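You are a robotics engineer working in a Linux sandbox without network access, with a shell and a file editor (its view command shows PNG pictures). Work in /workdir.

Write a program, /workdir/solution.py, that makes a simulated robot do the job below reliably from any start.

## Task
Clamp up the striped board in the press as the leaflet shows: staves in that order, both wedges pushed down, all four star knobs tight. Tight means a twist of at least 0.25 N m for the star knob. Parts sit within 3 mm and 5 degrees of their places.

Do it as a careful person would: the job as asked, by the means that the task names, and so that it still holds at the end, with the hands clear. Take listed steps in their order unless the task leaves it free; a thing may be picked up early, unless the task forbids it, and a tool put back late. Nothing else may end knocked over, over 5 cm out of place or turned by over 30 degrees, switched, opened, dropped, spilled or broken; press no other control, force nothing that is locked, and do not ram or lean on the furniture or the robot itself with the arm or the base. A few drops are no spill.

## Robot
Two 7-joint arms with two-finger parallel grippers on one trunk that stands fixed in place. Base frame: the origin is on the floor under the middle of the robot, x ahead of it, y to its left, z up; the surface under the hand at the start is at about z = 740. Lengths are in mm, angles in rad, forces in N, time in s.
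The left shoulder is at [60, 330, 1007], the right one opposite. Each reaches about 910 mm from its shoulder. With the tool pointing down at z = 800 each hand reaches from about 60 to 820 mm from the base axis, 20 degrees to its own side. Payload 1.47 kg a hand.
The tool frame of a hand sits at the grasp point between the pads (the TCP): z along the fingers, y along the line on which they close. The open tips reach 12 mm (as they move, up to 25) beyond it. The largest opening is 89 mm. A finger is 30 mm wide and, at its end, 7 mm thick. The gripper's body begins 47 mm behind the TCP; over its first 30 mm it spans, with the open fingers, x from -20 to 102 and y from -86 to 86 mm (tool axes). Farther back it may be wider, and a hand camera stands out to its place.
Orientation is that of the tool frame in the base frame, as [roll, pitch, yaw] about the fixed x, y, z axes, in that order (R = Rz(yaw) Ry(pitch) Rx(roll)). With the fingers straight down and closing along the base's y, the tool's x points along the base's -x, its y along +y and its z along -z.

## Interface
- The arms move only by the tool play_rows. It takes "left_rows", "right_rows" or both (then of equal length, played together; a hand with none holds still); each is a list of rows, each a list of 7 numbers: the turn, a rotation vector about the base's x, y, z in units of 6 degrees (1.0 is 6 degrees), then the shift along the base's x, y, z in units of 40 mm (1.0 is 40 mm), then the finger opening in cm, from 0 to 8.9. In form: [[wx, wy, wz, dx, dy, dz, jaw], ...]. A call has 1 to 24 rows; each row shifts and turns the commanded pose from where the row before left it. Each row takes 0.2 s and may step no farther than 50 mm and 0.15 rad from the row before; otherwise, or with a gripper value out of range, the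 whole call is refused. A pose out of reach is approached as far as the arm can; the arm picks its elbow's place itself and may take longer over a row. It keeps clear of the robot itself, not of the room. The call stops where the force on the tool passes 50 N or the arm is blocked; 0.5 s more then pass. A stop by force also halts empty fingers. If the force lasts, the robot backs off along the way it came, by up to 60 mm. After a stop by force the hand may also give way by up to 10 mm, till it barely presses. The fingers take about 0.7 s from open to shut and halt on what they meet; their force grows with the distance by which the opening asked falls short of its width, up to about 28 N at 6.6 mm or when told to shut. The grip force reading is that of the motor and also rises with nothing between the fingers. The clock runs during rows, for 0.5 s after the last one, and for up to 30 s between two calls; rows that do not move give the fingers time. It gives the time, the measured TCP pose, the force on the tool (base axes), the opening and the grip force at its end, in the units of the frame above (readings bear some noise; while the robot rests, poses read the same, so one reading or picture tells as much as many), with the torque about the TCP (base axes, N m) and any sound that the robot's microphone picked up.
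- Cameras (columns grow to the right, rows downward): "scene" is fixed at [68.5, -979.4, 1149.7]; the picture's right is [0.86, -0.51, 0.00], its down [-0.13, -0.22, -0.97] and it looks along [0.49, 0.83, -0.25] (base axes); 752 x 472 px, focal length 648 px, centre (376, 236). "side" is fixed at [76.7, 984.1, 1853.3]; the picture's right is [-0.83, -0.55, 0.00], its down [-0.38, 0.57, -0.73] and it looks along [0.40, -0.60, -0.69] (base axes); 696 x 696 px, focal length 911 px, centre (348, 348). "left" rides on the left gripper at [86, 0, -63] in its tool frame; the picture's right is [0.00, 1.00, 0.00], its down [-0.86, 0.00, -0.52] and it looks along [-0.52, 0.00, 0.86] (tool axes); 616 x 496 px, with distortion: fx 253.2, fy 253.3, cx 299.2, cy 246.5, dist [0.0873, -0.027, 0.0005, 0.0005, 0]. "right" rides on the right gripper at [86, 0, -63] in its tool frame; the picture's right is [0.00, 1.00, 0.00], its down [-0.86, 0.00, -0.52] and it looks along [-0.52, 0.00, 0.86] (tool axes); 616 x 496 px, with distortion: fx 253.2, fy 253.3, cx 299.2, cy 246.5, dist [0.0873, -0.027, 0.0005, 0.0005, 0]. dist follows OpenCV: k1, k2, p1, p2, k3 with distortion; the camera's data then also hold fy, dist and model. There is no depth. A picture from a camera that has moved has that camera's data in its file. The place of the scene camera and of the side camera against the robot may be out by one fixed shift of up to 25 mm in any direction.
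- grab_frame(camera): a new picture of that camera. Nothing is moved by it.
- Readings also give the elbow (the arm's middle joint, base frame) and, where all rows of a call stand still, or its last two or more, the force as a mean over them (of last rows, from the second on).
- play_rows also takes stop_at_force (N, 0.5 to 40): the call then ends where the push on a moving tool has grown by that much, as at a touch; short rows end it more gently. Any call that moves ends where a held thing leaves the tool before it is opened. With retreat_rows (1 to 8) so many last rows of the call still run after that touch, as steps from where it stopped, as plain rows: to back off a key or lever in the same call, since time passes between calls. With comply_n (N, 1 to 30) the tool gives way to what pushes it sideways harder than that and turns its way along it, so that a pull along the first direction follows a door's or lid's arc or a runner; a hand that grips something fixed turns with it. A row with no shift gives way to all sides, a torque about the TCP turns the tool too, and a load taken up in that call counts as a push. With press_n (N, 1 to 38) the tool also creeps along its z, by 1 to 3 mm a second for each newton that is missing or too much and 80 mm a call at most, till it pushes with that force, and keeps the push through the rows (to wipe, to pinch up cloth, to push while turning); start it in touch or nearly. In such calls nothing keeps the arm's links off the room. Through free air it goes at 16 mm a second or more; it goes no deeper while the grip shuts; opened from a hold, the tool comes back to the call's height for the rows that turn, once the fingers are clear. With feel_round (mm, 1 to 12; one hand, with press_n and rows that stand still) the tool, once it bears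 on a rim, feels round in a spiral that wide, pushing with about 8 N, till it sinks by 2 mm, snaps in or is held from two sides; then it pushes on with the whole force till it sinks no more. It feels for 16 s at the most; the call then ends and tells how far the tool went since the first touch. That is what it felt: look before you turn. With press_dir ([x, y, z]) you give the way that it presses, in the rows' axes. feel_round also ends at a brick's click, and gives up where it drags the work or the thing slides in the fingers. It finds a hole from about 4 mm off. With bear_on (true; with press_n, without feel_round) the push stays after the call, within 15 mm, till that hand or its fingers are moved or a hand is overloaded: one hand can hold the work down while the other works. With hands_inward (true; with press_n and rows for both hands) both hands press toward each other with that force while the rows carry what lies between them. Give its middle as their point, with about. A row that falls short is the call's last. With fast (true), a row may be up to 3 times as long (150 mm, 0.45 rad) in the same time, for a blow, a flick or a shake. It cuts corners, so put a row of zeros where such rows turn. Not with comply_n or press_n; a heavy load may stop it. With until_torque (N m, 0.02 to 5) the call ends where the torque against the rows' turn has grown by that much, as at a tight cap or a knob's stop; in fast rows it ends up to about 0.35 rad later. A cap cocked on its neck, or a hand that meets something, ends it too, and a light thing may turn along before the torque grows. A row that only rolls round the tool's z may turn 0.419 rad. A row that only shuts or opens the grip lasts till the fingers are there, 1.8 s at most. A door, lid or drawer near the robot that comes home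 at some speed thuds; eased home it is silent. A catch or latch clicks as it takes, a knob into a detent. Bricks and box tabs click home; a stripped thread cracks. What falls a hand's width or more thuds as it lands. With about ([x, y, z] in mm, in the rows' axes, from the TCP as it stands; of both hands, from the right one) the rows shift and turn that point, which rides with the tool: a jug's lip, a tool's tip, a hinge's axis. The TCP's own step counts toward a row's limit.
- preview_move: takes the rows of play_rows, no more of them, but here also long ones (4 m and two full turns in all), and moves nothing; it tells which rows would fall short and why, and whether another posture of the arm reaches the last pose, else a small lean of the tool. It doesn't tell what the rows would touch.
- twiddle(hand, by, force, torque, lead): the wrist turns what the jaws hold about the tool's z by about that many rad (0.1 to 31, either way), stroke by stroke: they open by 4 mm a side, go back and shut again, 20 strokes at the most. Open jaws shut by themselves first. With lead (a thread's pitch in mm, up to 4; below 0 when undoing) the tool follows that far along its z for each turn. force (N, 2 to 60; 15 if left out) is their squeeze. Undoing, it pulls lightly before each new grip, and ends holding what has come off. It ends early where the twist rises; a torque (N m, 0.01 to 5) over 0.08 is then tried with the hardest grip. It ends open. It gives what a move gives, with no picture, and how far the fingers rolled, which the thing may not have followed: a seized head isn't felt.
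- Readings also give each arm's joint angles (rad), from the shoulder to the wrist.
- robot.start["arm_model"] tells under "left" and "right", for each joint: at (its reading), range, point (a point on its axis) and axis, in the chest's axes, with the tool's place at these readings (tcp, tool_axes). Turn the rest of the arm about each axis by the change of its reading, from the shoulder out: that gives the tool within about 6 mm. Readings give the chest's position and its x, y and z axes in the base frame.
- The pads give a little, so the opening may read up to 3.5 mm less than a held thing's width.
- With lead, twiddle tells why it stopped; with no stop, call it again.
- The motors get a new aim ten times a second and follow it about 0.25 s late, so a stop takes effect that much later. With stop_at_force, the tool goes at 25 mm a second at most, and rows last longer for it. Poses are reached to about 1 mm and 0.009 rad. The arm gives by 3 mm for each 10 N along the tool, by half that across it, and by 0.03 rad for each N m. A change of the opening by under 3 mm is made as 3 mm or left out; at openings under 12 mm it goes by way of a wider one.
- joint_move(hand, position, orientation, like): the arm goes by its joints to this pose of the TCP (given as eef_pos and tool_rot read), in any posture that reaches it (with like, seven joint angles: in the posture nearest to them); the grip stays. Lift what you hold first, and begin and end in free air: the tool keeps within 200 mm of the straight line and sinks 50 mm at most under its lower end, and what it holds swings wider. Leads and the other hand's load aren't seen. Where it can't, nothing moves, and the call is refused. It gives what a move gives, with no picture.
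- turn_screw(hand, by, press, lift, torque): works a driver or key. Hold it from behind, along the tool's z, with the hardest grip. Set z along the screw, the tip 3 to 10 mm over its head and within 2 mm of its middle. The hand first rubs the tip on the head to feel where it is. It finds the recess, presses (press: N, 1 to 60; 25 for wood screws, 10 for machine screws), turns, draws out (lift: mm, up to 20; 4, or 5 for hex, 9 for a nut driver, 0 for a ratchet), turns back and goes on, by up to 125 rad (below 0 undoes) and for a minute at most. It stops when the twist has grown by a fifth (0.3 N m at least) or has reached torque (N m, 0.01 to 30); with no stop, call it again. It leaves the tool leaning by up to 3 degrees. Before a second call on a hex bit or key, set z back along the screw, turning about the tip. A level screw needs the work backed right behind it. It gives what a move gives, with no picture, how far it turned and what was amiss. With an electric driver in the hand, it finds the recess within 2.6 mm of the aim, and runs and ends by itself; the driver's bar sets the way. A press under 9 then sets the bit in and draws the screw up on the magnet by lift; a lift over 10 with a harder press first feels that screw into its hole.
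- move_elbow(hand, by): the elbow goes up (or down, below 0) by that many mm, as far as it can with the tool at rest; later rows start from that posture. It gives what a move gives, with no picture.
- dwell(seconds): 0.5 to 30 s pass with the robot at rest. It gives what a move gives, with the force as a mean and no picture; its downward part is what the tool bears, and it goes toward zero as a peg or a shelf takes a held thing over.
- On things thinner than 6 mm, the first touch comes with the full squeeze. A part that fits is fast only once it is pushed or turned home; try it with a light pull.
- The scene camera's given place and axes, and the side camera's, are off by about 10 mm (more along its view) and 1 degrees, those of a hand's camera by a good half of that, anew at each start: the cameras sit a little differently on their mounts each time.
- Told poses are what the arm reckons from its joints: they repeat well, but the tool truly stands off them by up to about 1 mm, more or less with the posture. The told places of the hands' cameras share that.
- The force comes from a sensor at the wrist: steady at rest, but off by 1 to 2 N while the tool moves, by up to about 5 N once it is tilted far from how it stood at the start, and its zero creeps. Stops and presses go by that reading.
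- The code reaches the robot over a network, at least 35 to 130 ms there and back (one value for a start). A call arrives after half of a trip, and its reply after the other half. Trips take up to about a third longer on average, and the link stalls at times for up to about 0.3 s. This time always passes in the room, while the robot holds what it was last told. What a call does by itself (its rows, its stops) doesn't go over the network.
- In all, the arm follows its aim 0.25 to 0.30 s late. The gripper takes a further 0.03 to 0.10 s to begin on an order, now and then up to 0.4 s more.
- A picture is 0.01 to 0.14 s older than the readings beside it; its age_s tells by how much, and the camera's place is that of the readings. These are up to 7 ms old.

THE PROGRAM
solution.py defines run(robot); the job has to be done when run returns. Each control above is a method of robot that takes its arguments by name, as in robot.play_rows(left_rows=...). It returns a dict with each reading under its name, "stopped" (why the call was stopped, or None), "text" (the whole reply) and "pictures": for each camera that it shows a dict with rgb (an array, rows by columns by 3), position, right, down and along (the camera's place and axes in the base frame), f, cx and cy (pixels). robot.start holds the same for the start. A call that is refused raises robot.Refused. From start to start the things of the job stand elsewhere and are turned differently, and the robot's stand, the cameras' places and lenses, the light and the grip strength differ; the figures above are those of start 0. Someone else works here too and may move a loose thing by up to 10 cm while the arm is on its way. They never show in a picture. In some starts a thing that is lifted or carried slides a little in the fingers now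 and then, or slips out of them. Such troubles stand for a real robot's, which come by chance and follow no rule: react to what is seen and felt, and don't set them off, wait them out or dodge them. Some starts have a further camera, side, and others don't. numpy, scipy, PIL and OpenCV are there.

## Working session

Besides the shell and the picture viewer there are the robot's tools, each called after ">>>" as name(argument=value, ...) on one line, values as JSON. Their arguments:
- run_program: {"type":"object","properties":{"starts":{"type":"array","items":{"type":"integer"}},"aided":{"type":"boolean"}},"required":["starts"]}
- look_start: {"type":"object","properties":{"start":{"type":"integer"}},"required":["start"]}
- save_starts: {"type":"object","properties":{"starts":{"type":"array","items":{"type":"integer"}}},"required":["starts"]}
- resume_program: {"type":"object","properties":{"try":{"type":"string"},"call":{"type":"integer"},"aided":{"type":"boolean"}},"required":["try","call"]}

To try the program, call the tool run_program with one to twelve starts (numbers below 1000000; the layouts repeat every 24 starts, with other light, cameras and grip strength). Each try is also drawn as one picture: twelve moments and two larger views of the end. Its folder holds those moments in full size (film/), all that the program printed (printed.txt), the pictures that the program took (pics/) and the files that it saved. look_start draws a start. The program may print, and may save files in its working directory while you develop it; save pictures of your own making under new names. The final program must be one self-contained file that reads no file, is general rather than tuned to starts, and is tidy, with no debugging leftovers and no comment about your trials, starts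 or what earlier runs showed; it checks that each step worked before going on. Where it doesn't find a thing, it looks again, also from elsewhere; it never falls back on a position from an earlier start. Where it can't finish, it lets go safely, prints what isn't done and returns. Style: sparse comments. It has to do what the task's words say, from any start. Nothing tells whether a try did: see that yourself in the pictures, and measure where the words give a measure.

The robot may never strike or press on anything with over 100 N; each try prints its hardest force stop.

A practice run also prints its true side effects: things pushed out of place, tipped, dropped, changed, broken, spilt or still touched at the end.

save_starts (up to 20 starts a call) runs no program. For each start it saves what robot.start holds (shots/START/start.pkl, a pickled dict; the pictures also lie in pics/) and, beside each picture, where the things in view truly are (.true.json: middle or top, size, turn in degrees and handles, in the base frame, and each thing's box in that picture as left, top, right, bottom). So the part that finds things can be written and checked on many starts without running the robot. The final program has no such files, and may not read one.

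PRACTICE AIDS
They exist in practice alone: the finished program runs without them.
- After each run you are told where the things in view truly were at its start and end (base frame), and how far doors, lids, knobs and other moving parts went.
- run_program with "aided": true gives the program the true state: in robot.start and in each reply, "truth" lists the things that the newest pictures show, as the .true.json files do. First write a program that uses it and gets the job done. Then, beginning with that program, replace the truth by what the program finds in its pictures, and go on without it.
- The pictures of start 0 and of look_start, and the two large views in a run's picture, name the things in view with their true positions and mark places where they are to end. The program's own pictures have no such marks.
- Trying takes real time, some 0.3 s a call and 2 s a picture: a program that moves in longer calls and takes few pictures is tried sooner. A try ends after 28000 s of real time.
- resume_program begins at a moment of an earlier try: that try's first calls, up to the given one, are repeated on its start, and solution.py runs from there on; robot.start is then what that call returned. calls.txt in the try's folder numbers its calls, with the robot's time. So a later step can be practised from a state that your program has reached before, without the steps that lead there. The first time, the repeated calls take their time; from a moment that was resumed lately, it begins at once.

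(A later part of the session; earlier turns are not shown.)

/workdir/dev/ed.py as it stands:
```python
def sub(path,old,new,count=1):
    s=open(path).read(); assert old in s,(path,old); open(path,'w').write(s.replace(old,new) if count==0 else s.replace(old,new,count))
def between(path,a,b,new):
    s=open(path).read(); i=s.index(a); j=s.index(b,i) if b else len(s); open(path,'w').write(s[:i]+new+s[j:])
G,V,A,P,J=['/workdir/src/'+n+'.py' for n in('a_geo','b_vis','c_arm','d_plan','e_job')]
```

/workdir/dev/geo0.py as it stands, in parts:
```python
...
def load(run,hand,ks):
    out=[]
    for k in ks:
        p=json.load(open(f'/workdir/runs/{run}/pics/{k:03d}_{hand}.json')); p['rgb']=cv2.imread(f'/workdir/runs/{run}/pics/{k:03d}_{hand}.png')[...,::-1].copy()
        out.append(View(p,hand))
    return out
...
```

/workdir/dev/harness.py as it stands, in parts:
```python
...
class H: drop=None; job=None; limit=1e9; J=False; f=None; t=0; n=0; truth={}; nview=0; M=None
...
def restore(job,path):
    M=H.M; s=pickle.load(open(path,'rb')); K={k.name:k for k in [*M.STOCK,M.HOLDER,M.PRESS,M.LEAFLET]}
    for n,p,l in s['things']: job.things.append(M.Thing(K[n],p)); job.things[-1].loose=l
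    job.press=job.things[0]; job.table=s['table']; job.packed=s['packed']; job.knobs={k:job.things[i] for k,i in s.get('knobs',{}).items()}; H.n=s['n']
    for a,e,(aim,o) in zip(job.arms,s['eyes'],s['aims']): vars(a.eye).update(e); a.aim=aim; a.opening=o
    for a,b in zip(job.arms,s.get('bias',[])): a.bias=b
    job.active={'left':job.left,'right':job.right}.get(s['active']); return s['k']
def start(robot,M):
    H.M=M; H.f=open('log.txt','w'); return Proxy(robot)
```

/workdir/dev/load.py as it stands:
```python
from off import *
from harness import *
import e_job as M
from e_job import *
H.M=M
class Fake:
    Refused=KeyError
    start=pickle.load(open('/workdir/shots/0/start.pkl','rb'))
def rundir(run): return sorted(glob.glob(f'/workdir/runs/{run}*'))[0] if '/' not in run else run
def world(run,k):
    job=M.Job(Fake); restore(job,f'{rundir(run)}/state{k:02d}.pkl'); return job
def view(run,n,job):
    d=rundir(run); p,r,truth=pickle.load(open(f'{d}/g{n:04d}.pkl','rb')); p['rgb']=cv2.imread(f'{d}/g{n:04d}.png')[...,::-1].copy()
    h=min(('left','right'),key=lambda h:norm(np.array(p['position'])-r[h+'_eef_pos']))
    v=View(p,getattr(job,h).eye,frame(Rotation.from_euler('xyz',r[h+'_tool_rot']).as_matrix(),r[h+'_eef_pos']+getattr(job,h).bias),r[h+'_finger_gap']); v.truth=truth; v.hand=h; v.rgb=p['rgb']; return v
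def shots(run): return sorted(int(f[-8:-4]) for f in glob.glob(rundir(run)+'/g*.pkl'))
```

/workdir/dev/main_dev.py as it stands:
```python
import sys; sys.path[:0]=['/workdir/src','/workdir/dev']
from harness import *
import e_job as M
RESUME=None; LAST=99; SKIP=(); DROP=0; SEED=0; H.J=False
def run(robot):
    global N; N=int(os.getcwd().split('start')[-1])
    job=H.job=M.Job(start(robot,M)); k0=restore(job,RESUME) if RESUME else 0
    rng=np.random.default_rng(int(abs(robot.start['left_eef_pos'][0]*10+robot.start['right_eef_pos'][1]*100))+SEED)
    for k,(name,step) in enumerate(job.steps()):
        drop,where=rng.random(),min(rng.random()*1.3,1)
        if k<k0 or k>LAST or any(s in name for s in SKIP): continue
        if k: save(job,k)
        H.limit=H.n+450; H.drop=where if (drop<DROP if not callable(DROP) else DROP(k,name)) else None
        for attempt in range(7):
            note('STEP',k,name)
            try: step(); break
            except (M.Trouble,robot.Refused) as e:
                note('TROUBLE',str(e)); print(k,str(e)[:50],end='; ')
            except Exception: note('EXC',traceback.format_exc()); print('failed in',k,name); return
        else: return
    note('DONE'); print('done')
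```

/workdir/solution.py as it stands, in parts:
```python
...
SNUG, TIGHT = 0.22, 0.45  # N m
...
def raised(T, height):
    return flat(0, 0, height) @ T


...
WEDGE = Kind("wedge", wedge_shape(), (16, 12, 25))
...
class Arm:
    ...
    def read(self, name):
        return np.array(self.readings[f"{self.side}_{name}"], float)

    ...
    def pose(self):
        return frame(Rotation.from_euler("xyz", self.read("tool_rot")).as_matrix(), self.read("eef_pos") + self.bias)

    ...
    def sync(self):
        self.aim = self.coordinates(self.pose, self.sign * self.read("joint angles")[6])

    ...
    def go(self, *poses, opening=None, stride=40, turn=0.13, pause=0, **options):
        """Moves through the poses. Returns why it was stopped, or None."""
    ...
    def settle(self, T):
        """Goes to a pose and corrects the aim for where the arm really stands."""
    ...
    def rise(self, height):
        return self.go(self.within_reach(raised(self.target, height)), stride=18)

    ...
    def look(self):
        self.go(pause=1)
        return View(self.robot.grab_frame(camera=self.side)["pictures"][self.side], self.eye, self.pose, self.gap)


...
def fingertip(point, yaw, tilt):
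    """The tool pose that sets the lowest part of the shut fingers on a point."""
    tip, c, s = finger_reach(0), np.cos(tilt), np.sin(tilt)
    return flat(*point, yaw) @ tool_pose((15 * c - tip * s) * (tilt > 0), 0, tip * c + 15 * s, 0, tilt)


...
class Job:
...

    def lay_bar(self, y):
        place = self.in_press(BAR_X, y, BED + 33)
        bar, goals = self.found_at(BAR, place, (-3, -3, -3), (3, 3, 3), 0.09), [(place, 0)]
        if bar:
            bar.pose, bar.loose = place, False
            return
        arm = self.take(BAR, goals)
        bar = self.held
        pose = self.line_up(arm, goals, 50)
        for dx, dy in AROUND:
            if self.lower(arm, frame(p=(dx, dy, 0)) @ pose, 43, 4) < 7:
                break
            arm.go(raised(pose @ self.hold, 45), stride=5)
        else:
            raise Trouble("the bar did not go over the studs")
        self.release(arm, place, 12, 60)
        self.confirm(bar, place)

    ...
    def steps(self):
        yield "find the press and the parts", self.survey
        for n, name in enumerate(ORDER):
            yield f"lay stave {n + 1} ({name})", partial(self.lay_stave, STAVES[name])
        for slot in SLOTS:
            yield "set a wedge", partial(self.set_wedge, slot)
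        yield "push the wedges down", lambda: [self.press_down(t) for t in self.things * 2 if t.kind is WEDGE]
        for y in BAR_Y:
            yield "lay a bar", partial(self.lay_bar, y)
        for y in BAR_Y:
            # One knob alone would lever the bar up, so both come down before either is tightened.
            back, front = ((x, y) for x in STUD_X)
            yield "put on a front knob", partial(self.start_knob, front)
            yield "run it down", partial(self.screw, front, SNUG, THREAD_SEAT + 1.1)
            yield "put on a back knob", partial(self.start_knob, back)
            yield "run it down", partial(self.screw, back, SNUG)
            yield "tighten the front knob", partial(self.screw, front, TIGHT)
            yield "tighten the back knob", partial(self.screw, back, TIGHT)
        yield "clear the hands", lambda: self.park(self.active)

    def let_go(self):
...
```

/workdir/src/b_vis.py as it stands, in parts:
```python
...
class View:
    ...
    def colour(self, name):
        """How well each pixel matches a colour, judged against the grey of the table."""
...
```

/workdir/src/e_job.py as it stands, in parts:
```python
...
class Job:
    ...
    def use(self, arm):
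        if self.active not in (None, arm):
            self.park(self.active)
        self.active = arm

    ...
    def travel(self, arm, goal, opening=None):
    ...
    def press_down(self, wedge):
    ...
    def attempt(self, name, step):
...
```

View /workdir/start0/pics/000_side.png

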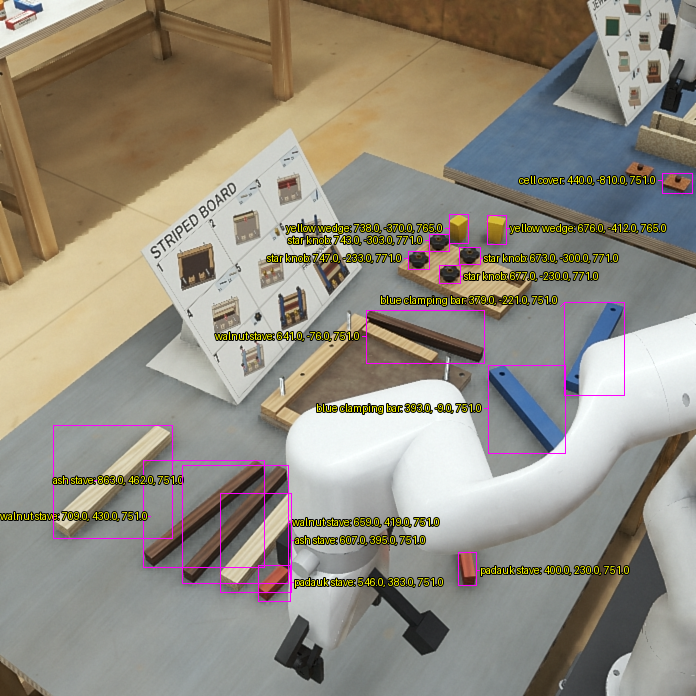

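```bash
cd /workdir; grep -h "STEP 1[01] " runs/024_start230/log.txt; cat > dev/probe_w.py <<'E'
import sys; sys.path[:0]=['/workdir/src','/workdir/dev']
from harness import *
import e_job as M
from e_job import *
def run(robot):
    job=H.job=M.Job(start(robot,M)); restore(job,'/workdir/runs/024_start230/state11.pkl'); H.J=False
    arm=job.active; W=[t for t in job.things if t.kind is WEDGE]
    def truth():
        arm.look(); print('  truth',[(t['centre'],t['tilt'],t['foot_top_z']) for t in H.truth if 'wedge' in t['name']],[(t['centre'][0],t['centre'][2],t['tilt']) for t in H.truth if 'stave' in t['name']])
    truth()
    for rep in range(3):
        for w in W:
            tool=w.pose@fingertip((3,0,25),0,0)
            job.travel(arm,raised(tool,25),0); arm.settle(raised(tool,22))
            arm.go(raised(tool,-6),stride=1,stop_at_force=2); z0=arm.pose[2,3]-tool[2,3]
            out=[]
            for k in range(2):
                arm.go(pause=15,press_n=38); out+=[arm.pose[2,3]-tool[2,3],arm.read('contact_force')[2]]
            arm.sync(); arm.rise(10); arm.go(raised(tool,-6),stride=1,stop_at_force=2)
            print('touch %.1f'%z0,np.round(out,1),'after %.1f'%(arm.pose[2,3]-tool[2,3])); arm.sync(); arm.rise(40)
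        truth()
        if rep==1:
            for i in range(4): robot.dwell(seconds=30)
            truth()
E
cp dev/probe_w.py solution.py
```

```text
 335  599.3 STEP 10 push the wedges down
 360  653.9 STEP 11 lay a bar
```

>>> resume_program(try="024_start230", call=360, aided=true)

```text
start 230: the program ran to its end; ended at 903 s after 72 calls; force stops 0; side effects: none; picture: runs/027_start230/film.png
truly, at the start (base frame, mm): walnut stave middle [756.0, 400.0, 751.0], turned -90.0 degrees; ash stave middle [878.0, 486.0, 751.0], turned 42.0 degrees; padauk stave middle [731.0, 263.0, 751.0], turned 1.0 degrees; walnut stave middle [660.0, 532.0, 751.0], turned 83.0 degrees; padauk stave middle [560.0, 403.0, 751.0], turned -109.0 degrees; ash stave middle [447.0, 381.0, 751.0], turned -70.0 degrees; walnut stave middle [428.0, -67.0, 751.0], turned -17.0 degrees; yellow wedge middle [896.0, -258.0, 765.0], turned 115.0 degrees; blue clamping bar middle [497.0, 133.0, 751.0], turned 155.0 degrees; yellow wedge middle [715.0, -106.0, 765.0], turned 15.0 degrees; blue clamping bar middle [732.0, -416.0, 751.0], turned -68.0 degrees; star knob middle [646.0, -217.0, 771.0], turned -75.0 degrees; star knob middle [664.0, -285.0, 771.0], turned -75.0 degrees; star knob middle [713.0, -199.0, 771.0], turned -75.0 degrees; star knob middle [732.0, -266.0, 771.0], turned -75.0 degrees; cell cover middle [490.0, -810.0, 751.0], turned -90.0 degrees
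truly, at the end (base frame, mm): walnut stave middle [771.0, 101.0, 769.0], turned 90.0 degrees; ash stave middle [667.0, 101.0, 769.0], turned -90.0 degrees; padauk stave middle [690.0, 98.0, 769.0], turned 90.0 degrees; walnut stave middle [707.0, 100.0, 769.0], turned 90.0 degrees; padauk stave middle [724.0, 99.0, 769.0], turned -90.0 degrees; ash stave middle [747.0, 99.0, 769.0], turned 90.0 degrees; walnut stave middle [643.0, 100.0, 769.0], turned -90.0 degrees; yellow wedge middle [618.0, 141.0, 783.0], turned -90.0 degrees; blue clamping bar middle [497.0, 133.0, 751.0], turned 155.0 degrees; yellow wedge middle [618.0, 58.0, 783.0], turned -90.0 degrees; blue clamping bar middle [732.0, -416.0, 751.0], turned -68.0 degrees; star knob middle [646.0, -217.0, 771.0], turned -75.0 degrees; star knob middle [664.0, -285.0, 771.0], turned -75.0 degrees; star knob middle [713.0, -199.0, 771.0], turned -75.0 degrees; star knob middle [732.0, -266.0, 771.0], turned -75.0 degrees; cell cover middle [490.0, -810.0, 751.0], turned -90.0 degrees
  truth [([618.0, 142.0, 783.0], 0, [758.0, 808.0]), ([618.0, 58.0, 783.0], 0, [758.0, 808.0])] [(771.0, 769.0, 0), (667.0, 769.0, 0), (690.0, 769.0, 0), (707.0, 769.0, 0), (724.0, 769.0, 0), (747.0, 769.0, 0), (643.0, 769.0, 0)]
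touch 1.3 [ 1.  36.6  1.  38.7] after 1.1
touch 1.5 [ 1.2 38.3  1.3 39. ] after 1.4
  truth [([618.0, 141.0, 783.0], 0, [758.0, 808.0]), ([618.0, 58.0, 783.0], 0, [758.0, 808.0])] [(771.0, 769.0, 0), (667.0, 769.0, 0), (690.0, 769.0, 0), (707.0, 769.0, 0), (724.0, 769.0, 0), (747.0, 769.0, 0), (643.0, 769.0, 0)]
touch 1.3 [ 1.1 38.3  1.1 38.2] after 1.2
touch 1.3 [ 1.2 38.1  1.2 38.1] after 1.2
  truth [([618.0, 141.0, 783.0], 0, [758.0, 808.0]), ([618.0, 58.0, 783.0], 0, [758.0, 808.0])] [(771.0, 769.0, 0), (667.0, 769.0, 0), (690.0, 769.0, 0), (707.0, 769.0, 0), (724.0, 769.0, 0), (747.0, 769.0, 0), (643.0, 769.0, 0)]
  truth [([618.0, 141.0, 783.0], 0, [758.0, 808.0]), ([618.0, 58.0, 783.0], 0, [758.0, 808.0])] [(771.0, 769.0, 0), (667.0, 769.0, 0), (690.0, 769.0, 0), (707.0, 769.0, 0), (724.0, 769.0, 0), (747.0, 769.0, 0), (643.0, 769.0, 0)]
touch 1.2 [ 0.9 37.   0.9 36.9] after 1.0
touch 1.1 [ 1.3 37.3  1.3 37.6] after 1.3
  truth [([618.0, 141.0, 783.0], 0, [758.0, 808.0]), ([618.0, 58.0, 783.0], 0, [758.0, 808.0])] [(771.0, 769.0, 0), (667.0, 769.0, 0), (690.0, 769.0, 0), (707.0, 769.0, 0), (724.0, 769.0, 0), (747.0, 769.0, 0), (643.0, 769.0, 0)]
```

```bash
cd /workdir; cp tmp/solution_v3.py solution.py; cat > dev/t_wz.py <<'E'
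import glob,pickle,re,sys
for d in sorted(glob.glob('/workdir/runs/'+sys.argv[1]+'*')):
    try: L=open(d+'/log.txt').read()
    except: continue
    steps=[(int(m[1]),int(m[3])) for m in re.finditer(r'^ *(\d+) +([\d.]+) STEP (\d+)',L,re.M)]
    T={int(m[1]):float(m[2]) for m in re.finditer(r'^ *(\d+) +([\d.]+) ',L,re.M)}
    out=[];last={}
    for f in sorted(glob.glob(d+'/g*.pkl')):
        n=int(f[-8:-4]); k=max(s for c,s in steps if c<=n)
        if k<9: continue
        for t in pickle.load(open(f,'rb'))[2]:
            if 'wedge' in t['name'] and t['centre'][2]>780 and t['centre'][2]<790 and abs(t['centre'][0]-593)<30:
                key=round(t['centre'][1]/40)
                key=min(last,key=lambda q:abs(q-key)) if last and min(abs(q-key) for q in last)<=1 else key
                if last.get(key)!=t['centre'][2]: out.append('s%d t%d w%d:%d'%(k,T.get(n,0),key,t['centre'][2])); last[key]=t['centre'][2]
    print(d[-8:],'; '.join(out))
E
python dev/t_wz.py 024
```

```text
start230 s9 t500 w1:784; s10 t599 w4:783; s11 t666 w1:783; s19 t1285 w4:784; s19 t1285 w1:784
start231 
start232 s9 t605 w0:785; s10 t700 w2:784; s10 t700 w0:784; s11 t758 w2:783; s11 t758 w0:783; s19 t1230 w2:784; s19 t1230 w0:784
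start233 
start234 s9 t587 w1:785; s10 t691 w4:784; s11 t750 w1:783; s11 t750 w4:783; s19 t1235 w1:784; s19 t1235 w4:784
start235 s9 t535 w3:784; s10 t593 w5:784; s11 t663 w3:783; s11 t663 w5:783; s19 t1161 w3:784; s19 t1161 w5:784
start236 s9 t658 w1:784; s10 t719 w4:783; s11 t782 w1:783; s19 t1418 w4:784; s19 t1418 w1:784
start237 s9 t551 w1:785; s10 t657 w1:784; s10 t657 w4:784; s11 t712 w1:783; s11 t712 w4:783; s19 t1189 w1:784; s19 t1189 w4:784
start238 s9 t470 w3:785; s10 t522 w5:784; s10 t522 w3:784; s11 t581 w5:783; s11 t581 w3:783; s19 t1099 w5:784; s19 t1099 w3:784
start239 s9 t632 w1:784; s10 t679 w4:784; s11 t744 w1:783; s11 t744 w4:783; s19 t1316 w1:784; s19 t1316 w4:784
start240 s9 t684 w1:783; s10 t740 w4:783; s19 t1338 w1:784; s19 t1338 w4:784
start241 s9 t512 w0:784; s10 t678 w2:784; s11 t735 w0:783; s11 t735 w2:783; s19 t1193 w0:784; s19 t1193 w2:784
```

```bash
cd /workdir; grep -h "STEP 1[5-9] " runs/024_start235/log.txt; cat > dev/probe_w.py <<'E'
import sys; sys.path[:0]=['/workdir/src','/workdir/dev']
from harness import *
import e_job as M
from e_job import *
def run(robot):
    job=H.job=M.Job(start(robot,M)); k0=restore(job,'/workdir/runs/024_start235/state16.pkl'); H.J=False
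    W=[t for t in job.things if t.kind is WEDGE]
    def measure(tag):
        arm=job.right; job.use(arm); out=[]
        for w in W:
            tool=w.pose@fingertip((3,0,25),0,0)
            job.travel(arm,raised(tool,25),0); arm.settle(raised(tool,8))
            arm.go(raised(tool,-6),stride=0.4,stop_at_force=1); out.append(arm.pose[2,3]-tool[2,3]); arm.sync(); arm.rise(40)
        arm.go(opening=89,pause=3); arm.look()
        print(tag,'t%.0f'%H.t,np.round(out,1),[t['centre'][2] for t in H.truth if 'wedge' in t['name']],[(t['centre'][0],t['centre'][2]) for t in H.truth if 'stave' in t['name']])
    measure('before 16')
    for k,(name,step) in enumerate(job.steps()):
        if k<k0 or k>24: continue
        job.attempt(name,step)
        if k in (16,17,18,22,24): measure('after %d'%k)
        if k in (18,24):
            for w in W: job.press_down(w)
            measure('  re-pressed')
            for i in range(3): robot.dwell(seconds=30)
            measure('  90 s later')
E
cp dev/probe_w.py solution.py
```

```text
 480  873.6 STEP 15 put on a back knob
 504  910.3 STEP 16 run it down
 600 1093.6 STEP 17 tighten the front knob
 619 1135.6 STEP 18 tighten the back knob
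 628 1149.6 STEP 19 put on a front knob
```

>>> resume_program(try="024_start235", call=504, aided=true)

```text
start 235: the program crashed; ended at 934 s after 11 calls; force stops 0; side effects: none; picture: runs/028_start235/film.png
truly, at the start (base frame, mm): walnut stave middle [767.0, 448.0, 751.0], turned -110.0 degrees; ash stave middle [878.0, 474.0, 751.0], turned -95.0 degrees; padauk stave middle [384.0, 437.0, 751.0], turned -79.0 degrees; walnut stave middle [668.0, 495.0, 751.0], turned -93.0 degrees; padauk stave middle [518.0, 509.0, 751.0], turned 81.0 degrees; ash stave middle [601.0, 454.0, 751.0], turned -89.0 degrees; walnut stave middle [481.0, -191.0, 751.0], turned 90.0 degrees; yellow wedge middle [623.0, -375.0, 765.0], turned -89.0 degrees; blue clamping bar middle [625.0, -36.0, 751.0], turned -87.0 degrees; yellow wedge middle [368.0, -114.0, 765.0], turned 74.0 degrees; blue clamping bar middle [685.0, -110.0, 751.0], turned -96.0 degrees; star knob middle [677.0, -194.0, 771.0], turned -88.0 degrees; star knob middle [679.0, -264.0, 771.0], turned -88.0 degrees; star knob middle [747.0, -192.0, 771.0], turned -88.0 degrees; star knob middle [749.0, -262.0, 771.0], turned -88.0 degrees; knob holder middle [666.0, -230.0, 755.0], turned -88.0 degrees
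truly, at the end (base frame, mm): walnut stave middle [657.0, 150.0, 769.0], turned -90.0 degrees; ash stave middle [617.0, 149.0, 769.0], turned 90.0 degrees; padauk stave middle [640.0, 150.0, 769.0], turned -90.0 degrees; walnut stave middle [721.0, 149.0, 769.0], turned -90.0 degrees; padauk stave middle [674.0, 149.0, 769.0], turned 90.0 degrees; ash stave middle [697.0, 149.0, 769.0], turned -90.0 degrees; walnut stave middle [593.0, 150.0, 769.0], turned 90.0 degrees; yellow wedge middle [568.0, 109.0, 783.0], turned -90.0 degrees; blue clamping bar middle [648.0, 55.0, 791.0], turned -90.0 degrees; yellow wedge middle [568.0, 192.0, 783.0], turned -90.0 degrees; blue clamping bar middle [647.0, 244.0, 791.0], turned -90.0 degrees; star knob middle [677.0, -194.0, 771.0], turned -88.0 degrees; star knob middle [679.0, -264.0, 771.0], turned -88.0 degrees; star knob middle [745.0, 55.0, 820.0], turned -9.0 degrees; star knob middle [549.0, 55.0, 814.0], turned -84.0 degrees; cell cover middle [440.0, -760.0, 751.0], turned -90.0 degrees
Traceback (most recent call last):
  File "solution.py", line 16, in run
    measure('before 16')
    ~~~~~~~^^^^^^^^^^^^^
  File "solution.py", line 12, in measure
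    job.travel(arm,raised(tool,25),0); arm.settle(raised(tool,8))
    ~~~~~~~~~~^^^^^^^^^^^^^^^^^^^^^^^
  File "/workdir/src/e_job.py", line 52, in travel
    raise Trouble("the hand fell short")
c_arm.Trouble: the hand fell short
```

```bash
cd /workdir; sed -i 's/arm=job.right; job.use/arm=job.left; job.use/' dev/probe_w.py; cp dev/probe_w.py solution.py
```

```text
(no output)
```

>>> resume_program(try="024_start235", call=504, aided=true)

```text
start 235: the program ran to its end; ended at 1924 s after 461 calls; force stops 0; side effects: none; picture: runs/029_start235/film.png
truly, at the start (base frame, mm): walnut stave middle [767.0, 448.0, 751.0], turned -110.0 degrees; ash stave middle [878.0, 474.0, 751.0], turned -95.0 degrees; padauk stave middle [384.0, 437.0, 751.0], turned -79.0 degrees; walnut stave middle [668.0, 495.0, 751.0], turned -93.0 degrees; padauk stave middle [518.0, 509.0, 751.0], turned 81.0 degrees; ash stave middle [601.0, 454.0, 751.0], turned -89.0 degrees; walnut stave middle [481.0, -191.0, 751.0], turned 90.0 degrees; yellow wedge middle [623.0, -375.0, 765.0], turned -89.0 degrees; blue clamping bar middle [625.0, -36.0, 751.0], turned -87.0 degrees; yellow wedge middle [368.0, -114.0, 765.0], turned 74.0 degrees; blue clamping bar middle [685.0, -110.0, 751.0], turned -96.0 degrees; star knob middle [677.0, -194.0, 771.0], turned -88.0 degrees; star knob middle [679.0, -264.0, 771.0], turned -88.0 degrees; star knob middle [747.0, -192.0, 771.0], turned -88.0 degrees; star knob middle [749.0, -262.0, 771.0], turned -88.0 degrees; knob holder middle [666.0, -230.0, 755.0], turned -88.0 degrees
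truly, at the end (base frame, mm): walnut stave middle [657.0, 150.0, 769.0], turned -90.0 degrees; ash stave middle [617.0, 149.0, 769.0], turned 90.0 degrees; padauk stave middle [640.0, 150.0, 769.0], turned -90.0 degrees; walnut stave middle [721.0, 149.0, 769.0], turned -90.0 degrees; padauk stave middle [674.0, 149.0, 769.0], turned 90.0 degrees; ash stave middle [697.0, 149.0, 769.0], turned -90.0 degrees; walnut stave middle [593.0, 150.0, 769.0], turned 90.0 degrees; yellow wedge middle [568.0, 109.0, 783.0], turned -90.0 degrees; blue clamping bar middle [648.0, 55.0, 791.0], turned -90.0 degrees; yellow wedge middle [568.0, 192.0, 783.0], turned -90.0 degrees; blue clamping bar middle [647.0, 244.0, 791.0], turned -90.0 degrees; star knob middle [745.0, 245.0, 813.0], turned -28.0 degrees; star knob middle [549.0, 245.0, 813.0], turned -129.0 degrees; star knob middle [745.0, 55.0, 813.0], turned -60.0 degrees; star knob middle [549.0, 55.0, 813.0], turned -9.0 degrees; cell cover middle [440.0, -760.0, 751.0], turned -90.0 degrees
before 16 t943 [0. 0.] [783.0, 783.0] [(657.0, 769.0), (617.0, 769.0), (640.0, 769.0), (721.0, 769.0), (674.0, 769.0), (697.0, 769.0), (593.0, 769.0)]
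after 16 t1126 [0.3 0.4] [783.0, 783.0] [(657.0, 769.0), (617.0, 769.0), (640.0, 769.0), (721.0, 769.0), (674.0, 769.0), (697.0, 769.0), (593.0, 769.0)]
after 17 t1186 [0.7 0.6] [784.0, 784.0] [(657.0, 769.0), (617.0, 769.0), (640.0, 769.0), (721.0, 769.0), (674.0, 769.0), (697.0, 769.0), (593.0, 769.0)]
after 18 t1222 [0.7 0.9] [784.0, 784.0] [(657.0, 769.0), (617.0, 769.0), (640.0, 769.0), (721.0, 769.0), (674.0, 769.0), (697.0, 769.0), (593.0, 769.0)]
  re-pressed t1271 [0.1 0. ] [783.0, 783.0] [(657.0, 769.0), (617.0, 769.0), (640.0, 769.0), (721.0, 769.0), (674.0, 769.0), (697.0, 769.0), (593.0, 769.0)]
  90 s later t1386 [0.3 0. ] [783.0, 783.0] [(657.0, 769.0), (617.0, 769.0), (640.0, 769.0), (721.0, 769.0), (674.0, 769.0), (697.0, 769.0), (593.0, 769.0)]
after 22 t1682 [0.5 0.4] [784.0, 783.0] [(657.0, 769.0), (617.0, 769.0), (640.0, 769.0), (721.0, 769.0), (674.0, 769.0), (697.0, 769.0), (593.0, 769.0)]
after 24 t1766 [0.9 0.8] [784.0, 784.0] [(657.0, 769.0), (617.0, 769.0), (640.0, 769.0), (721.0, 769.0), (674.0, 769.0), (697.0, 769.0), (593.0, 769.0)]
  re-pressed t1810 [0.  0.1] [783.0, 783.0] [(657.0, 769.0), (617.0, 769.0), (640.0, 769.0), (721.0, 769.0), (674.0, 769.0), (697.0, 769.0), (593.0, 769.0)]
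  90 s later t1924 [0.1 0. ] [783.0, 783.0] [(657.0, 769.0), (617.0, 769.0), (640.0, 769.0), (721.0, 769.0), (674.0, 769.0), (697.0, 769.0), (593.0, 769.0)]
```

```bash
cd /workdir; cat > dev/e22.py <<'E'
from ed import *
sub(J,'''        yield "push the wedges down", lambda: [self.press_down(t) for t in self.things * 2 if t.kind is WEDGE]
''','''        yield "push the wedges down", partial(self.press_wedges, 2)
''')
sub(J,'''            yield "tighten the back knob", partial(self.screw, back, TIGHT)
''','''            yield "tighten the back knob", partial(self.screw, back, TIGHT)
            yield "push the wedges down again", partial(self.press_wedges, 1)  # clamping works them up a little
''')
sub(J,'''    def lay_bar(self, y):
''','''    def press_wedges(self, rounds):
        for wedge in [thing for thing in self.things if thing.kind is WEDGE] * rounds:
            self.press_down(wedge)

    def lay_bar(self, y):
''')
E
cd dev; python e22.py; cd ..; sed "s/LAST=99/LAST=7/" dev/main_dev.py > solution.py
```

```text
(no output)
```

>>> run_program(starts=[304], aided=true)

```text
start 304: the program ran to its end; ended at 491 s after 288 calls; force stops 0; side effects: none; picture: runs/030_start304/film.png
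truly, at the start (base frame, mm): walnut stave middle [706.0, 350.0, 751.0], turned -90.0 degrees; ash stave middle [780.0, 284.0, 751.0], turned 105.0 degrees; padauk stave middle [525.0, 314.0, 751.0], turned -102.0 degrees; walnut stave middle [660.0, 356.0, 751.0], turned 93.0 degrees; padauk stave middle [426.0, 338.0, 751.0], turned -102.0 degrees; ash stave middle [604.0, 350.0, 751.0], turned -90.0 degrees; walnut stave middle [618.0, -485.0, 751.0], turned 5.0 degrees; yellow wedge middle [812.0, -168.0, 765.0], turned 168.0 degrees; blue clamping bar middle [432.0, -46.0, 751.0], turned 156.0 degrees; yellow wedge middle [511.0, -297.0, 765.0], turned -46.0 degrees; blue clamping bar middle [630.0, -189.0, 751.0], turned -104.0 degrees; star knob middle [709.0, -289.0, 771.0], turned -90.0 degrees; star knob middle [709.0, -359.0, 771.0], turned -90.0 degrees; star knob middle [779.0, -289.0, 771.0], turned -90.0 degrees; star knob middle [779.0, -359.0, 771.0], turned -90.0 degrees
truly, at the end (base frame, mm): walnut stave middle [657.0, 49.0, 769.0], turned -90.0 degrees; ash stave middle [617.0, 50.0, 769.0], turned 90.0 degrees; padauk stave middle [674.0, 50.0, 769.0], turned -90.0 degrees; walnut stave middle [721.0, 49.0, 769.0], turned 90.0 degrees; padauk stave middle [640.0, 49.0, 769.0], turned -90.0 degrees; ash stave middle [697.0, 49.0, 769.0], turned -90.0 degrees; walnut stave middle [593.0, 51.0, 769.0], turned 90.0 degrees; yellow wedge middle [812.0, -168.0, 765.0], turned 168.0 degrees; blue clamping bar middle [432.0, -46.0, 751.0], turned 156.0 degrees; yellow wedge middle [511.0, -297.0, 765.0], turned -46.0 degrees; blue clamping bar middle [630.0, -189.0, 751.0], turned -104.0 degrees; star knob middle [709.0, -289.0, 771.0],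 turned -90.0 degrees; star knob middle [709.0, -359.0, 771.0], turned -90.0 degrees; star knob middle [779.0, -289.0, 771.0], turned -90.0 degrees; star knob middle [779.0, -359.0, 771.0], turned -90.0 degrees; press leaflet middle [951.0, 48.0, 873.0], turned -90.0 degrees
done
```

```bash
cd /workdir; cp tmp/solution_v3.py solution.py; grep -n "STEP 7" runs/030_start304/log.txt; awk '/STEP 7/{f=1} f' runs/030_start304/log.txt | grep -v -e '   \. ' -e ' view ' -e settle | sed 's/  */ /g' | cut -c1-170 | head -40; awk '$2>330 && $2<470 && /grab/' runs/025_start304/calls.txt | tr '\n' ';'; ls runs/025_start304/pics | grep png | tr '\n' ' '
```

```text
366: 213  338.9 STEP 7 lay stave 7 (walnut)
 213 338.9 STEP 7 lay stave 7 (walnut)
 213 338.9 drag left walnut <653.8 181.0 751.0 | 0.0 0.0 0.0> <563.8 180.9 786.5 y75.9 t0.0> 0 [-140. -0.1 0. ]
 213 338.9 travel left 883.50 0 <563.8 180.9 883.5 y75.9 t0.0>
 217 358.9 update walnut 0.45 <654.4 181.5 751.0 | 0.0 0.0 -0.0> [0.6 0.6 0. ]
 217 358.9 found walnut 0.48 <633.7 181.5 751.0 | 0.0 0.0 -0.0> 0.17
 217 358.9 drag left walnut <633.7 181.5 751.0 | 0.0 0.0 -0.0> <543.7 181.6 786.5 y-44.5 t0.0> 0 [-140. 0. 0.]
 217 358.9 travel left 883.50 0 <543.7 181.6 883.5 y-44.5 t0.0>
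 220 381.6 update walnut 0.30 <633.3 174.2 751.0 | 0.0 0.0 0.3> [-0.4 -7.4 0. ]
 220 381.6 dropped walnut <633.7 181.5 751.0 | 0.0 0.0 -0.0>
 220 381.6 travel left 910.00 0 <595.0 191.6 910.0 y-84.5 t15.0>
 223 385.6 travel left 910.00 0 <595.0 191.6 910.0 y-14.5 t15.0>
 226 389.7 travel left 910.00 0 <595.0 191.6 910.0 y55.5 t15.0>
 229 393.8 located walnut 0.00 None
 229 393.8 travel left 990.00 0 <400.0 420.0 990.0 y0.0 t15.0>
 232 399.2 travel left 990.00 0 <720.0 440.0 990.0 y0.0 t30.0>
 236 404.6 travel left 990.00 0 <590.0 130.0 990.0 y0.0 t30.0>
 239 408.7 travel left 1000.00 0 <410.0 610.2 1000.0 y34.4 t0.0>
 240 413.1 travel right 1000.00 0 <400.0 -350.0 990.0 y0.0 t15.0>
 243 416.5 travel right 990.00 0 <720.0 -330.0 990.0 y0.0 t30.0>
 246 420.6 travel right 990.00 0 <450.0 0.0 990.0 y0.0 t20.0>
 249 424.9 travel right 990.00 0 <579.8 -473.9 910.0 y-85.5 t15.0>
 252 437.2 travel right 910.00 0 <579.8 -473.9 910.0 y-15.5 t15.0>
 255 441.4 travel right 910.00 0 <579.8 -473.9 910.0 y54.5 t15.0>
 258 445.5 located walnut 0.94 <617.7 -484.8 750.6 y5.3 t0.0>
 258 445.5 plan right walnut True 8.22 <617.7 -484.8 750.6 y5.3 t0.0> <615.4 -485.0 780.8 y5.3 t20.0> 40.00 <582.0 49.9 769.0 | 0.0 0.0 90.1>
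 258 445.5 travel right 910.00 0 <603.5 -486.1 875.7 y5.3 t20.0>
 261 452.4 update holder 0.83 <695.9 -323.0 750.0 | 0.0 0.0 0.0> [-0.4 0.2 0. ]
 261 452.4 update walnut 0.88 <618.0 -484.7 750.6 y5.8 t0.0> [0.4 0.1 0. ]
 267 460.0 gap 18.00 18.00
 268 461.2 travel right 848.46 0 <582.0 48.0 834.5 y90.1 t19.7>
 272 467.1 hold 0.81 <0.1 -0.2 0.0 | -0.0 0.0 0.2> 0.81 <-0.1 -0.2 -0.1 | -0.0 0.2 0.2> 
 272 467.1 local press 0.89 280.15 <-0.4 0.1 0.0 | 0.0 0.0 0.1>
 274 471.5 lower [0. 0.4 0.1]
 276 473.7 travel right 833.46 0 <552.6 49.9 820.0 y0.1 t0.0>
 284 487.3 pushed -0.26 [-1.4 -1. 0.6]
 288 490.6 confirm walnut 0.83 0.84 [-1.1 2.5 -3.4] 0.05
 288 490.6 DONE
217 344.8 s grab_frame;221 363.6 s grab_frame;224 380.1 s grab_frame;227 405.7 s grab_frame;230 409.7 s grab_frame;233 413.8 s grab_frame;236 417.9 s grab_frame;239 423.3 s grab_frame;243 428.6 s grab_frame;246 432.5 s grab_frame;250 440.2 s grab_frame;253 444.2 s grab_frame;256 448.5 s grab_frame;259 460.8 s grab_frame;262 464.9 s grab_frame;265 469.1 s grab_frame;000_left.png 000_right.png 000_scene.png 000_side.png 005_left.png 009_left.png 012_left.png 016_left.png 020_left.png 028_right.png 032_right.png 036_right.png 040_right.png 044_right.png 053_left.png 069_left.png 089_left.png 094_left.png 104_left.png 120_left.png 125_left.png 137_left.png 155_left.png 159_left.png 169_left.png 186_left.png 190_left.png 203_left.png 221_left.png 225_left.png 236_left.png 253_left.png 258_left.png 262_left.png 266_left.png 269_left.png 272_left.png 275_left.png 278_left.png 283_left.png 286_left.png 290_right.png 293_right.png 296_right.png 300_right.png 303_right.png 306_right.png 309_right.png 321_right.png 341_right.png 345_right.png 348_right.png 361_right.png 374_right.png 377_right.png 380_right.png 390_right.png 400_right.png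 403_right.png 407_right.png 410_right.png 413_right.png 425_right.png 439_right.png 473_right.png 483_right.png 490_right.png 496_left.png 507_left.png 513_left.png 518_right.png 529_right.png 538_right.png 582_right.png 585_right.png 597_right.png 607_right.png 764_right.png 778_right.png 786_right.png 829_right.png 832_right.png 845_right.png 854_right.png 
```

```bash
cd /workdir; grep -e ' found' -e ' press ' runs/030_start304/log.txt | head -22 | cut -c1-120; cat > dev/t_sv.py <<'E'
from load import *
H.f=None
run=sys.argv[1]; job=world(run,1); ns=shots(run)[:10]; views=[view(run,n,job) for n in ns]
print(ns)
ims=[np.hstack([v.rgb[...,::-1] for v in views[i:i+3]]) for i in (0,5)]
cols=[np.hstack([np.dstack([v.colour(sys.argv[2])*255]*3).astype(np.uint8) for v in views[i:i+3]]) for i in (0,5)]
cv2.imwrite('/workdir/tmp/a.png',cv2.resize(np.vstack([ims[0],cols[0],ims[1],cols[1]]),None,fx=.8,fy=.8,interpolation=cv2.INTER_AREA))
E
cd dev; python t_sv.py 030 walnut
```

```text
   0    0.0 STEP 0 find the press and the parts
  16   28.0 press <730.5 49.9 740.0 | 0.0 0.0 0.0> 0.92 <-0.5 -0.3 2.4 | 0.0 0.4 -0.4>
  34   64.5 press <729.5 50.2 740.0 | 0.0 0.0 0.1> 0.92 <-3.9 3.8 -3.8 | -0.4 -0.0 0.1>
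  34   64.5 found holder 0.85 <696.3 -323.2 750.0 | 0.0 0.0 0.1> 0.63
  34   64.5 found walnut 0.91 <706.1 350.5 751.0 | 0.0 0.0 90.0> 0.87
  34   64.5 found walnut 0.89 <659.4 356.7 751.0 | 0.0 0.0 92.8> 0.85
  34   64.5 found ash 0.95 <780.0 283.9 751.0 | 0.0 0.0 105.3> 0.91
  34   64.5 found ash 0.95 <603.9 350.0 751.0 | 0.0 0.0 90.1> 0.92
  34   64.5 found padauk 0.94 <524.9 313.7 751.0 | 0.0 0.0 78.0> 0.88
  34   64.5 found padauk 0.93 <425.6 337.9 751.0 | 0.0 0.0 77.7> 0.86
  34   64.5 found bar 0.98 <629.5 -189.9 751.0 | 0.0 0.0 166.1> 0.95
  34   64.5 found bar 0.88 <431.6 -46.4 751.0 | 0.0 0.0 66.3> 0.86
  34   64.5 found wedge 0.93 <812.0 -167.3 765.0 | 0.0 0.0 -101.6> 0.87
  34   64.5 found wedge 0.85 <511.3 -296.9 765.0 | 0.0 0.0 44.5> 0.80
  34   64.5 found knob 0.85 <778.8 -358.1 771.0 | 0.0 0.0 29.4> 0.54
  34   64.5 found knob 0.84 <778.8 -288.2 771.0 | 0.0 0.0 30.7> 0.58
  34   64.5 found knob 0.77 <708.8 -288.2 771.0 | 0.0 0.0 29.1> 0.59
  34   64.5 found knob 0.77 <708.8 -358.3 771.0 | 0.0 0.0 31.0> 0.57
  40   86.7 found walnut 0.53 <647.0 199.0 751.0 | 0.0 0.0 -1.4> 0.27
  52  103.0 local press 0.79 326.53 <-0.2 -0.1 0.0 | 0.0 0.0 -0.2>
  84  148.2 local press 0.75 334.61 <-0.2 -0.3 0.0 | 0.0 0.0 -0.1>
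 112  189.4 local press 0.73 379.45 <-0.3 0.1 0.0 | 0.0 0.0 -0.0>
[4, 7, 10, 13, 16, 22, 25, 28, 31, 34]
```

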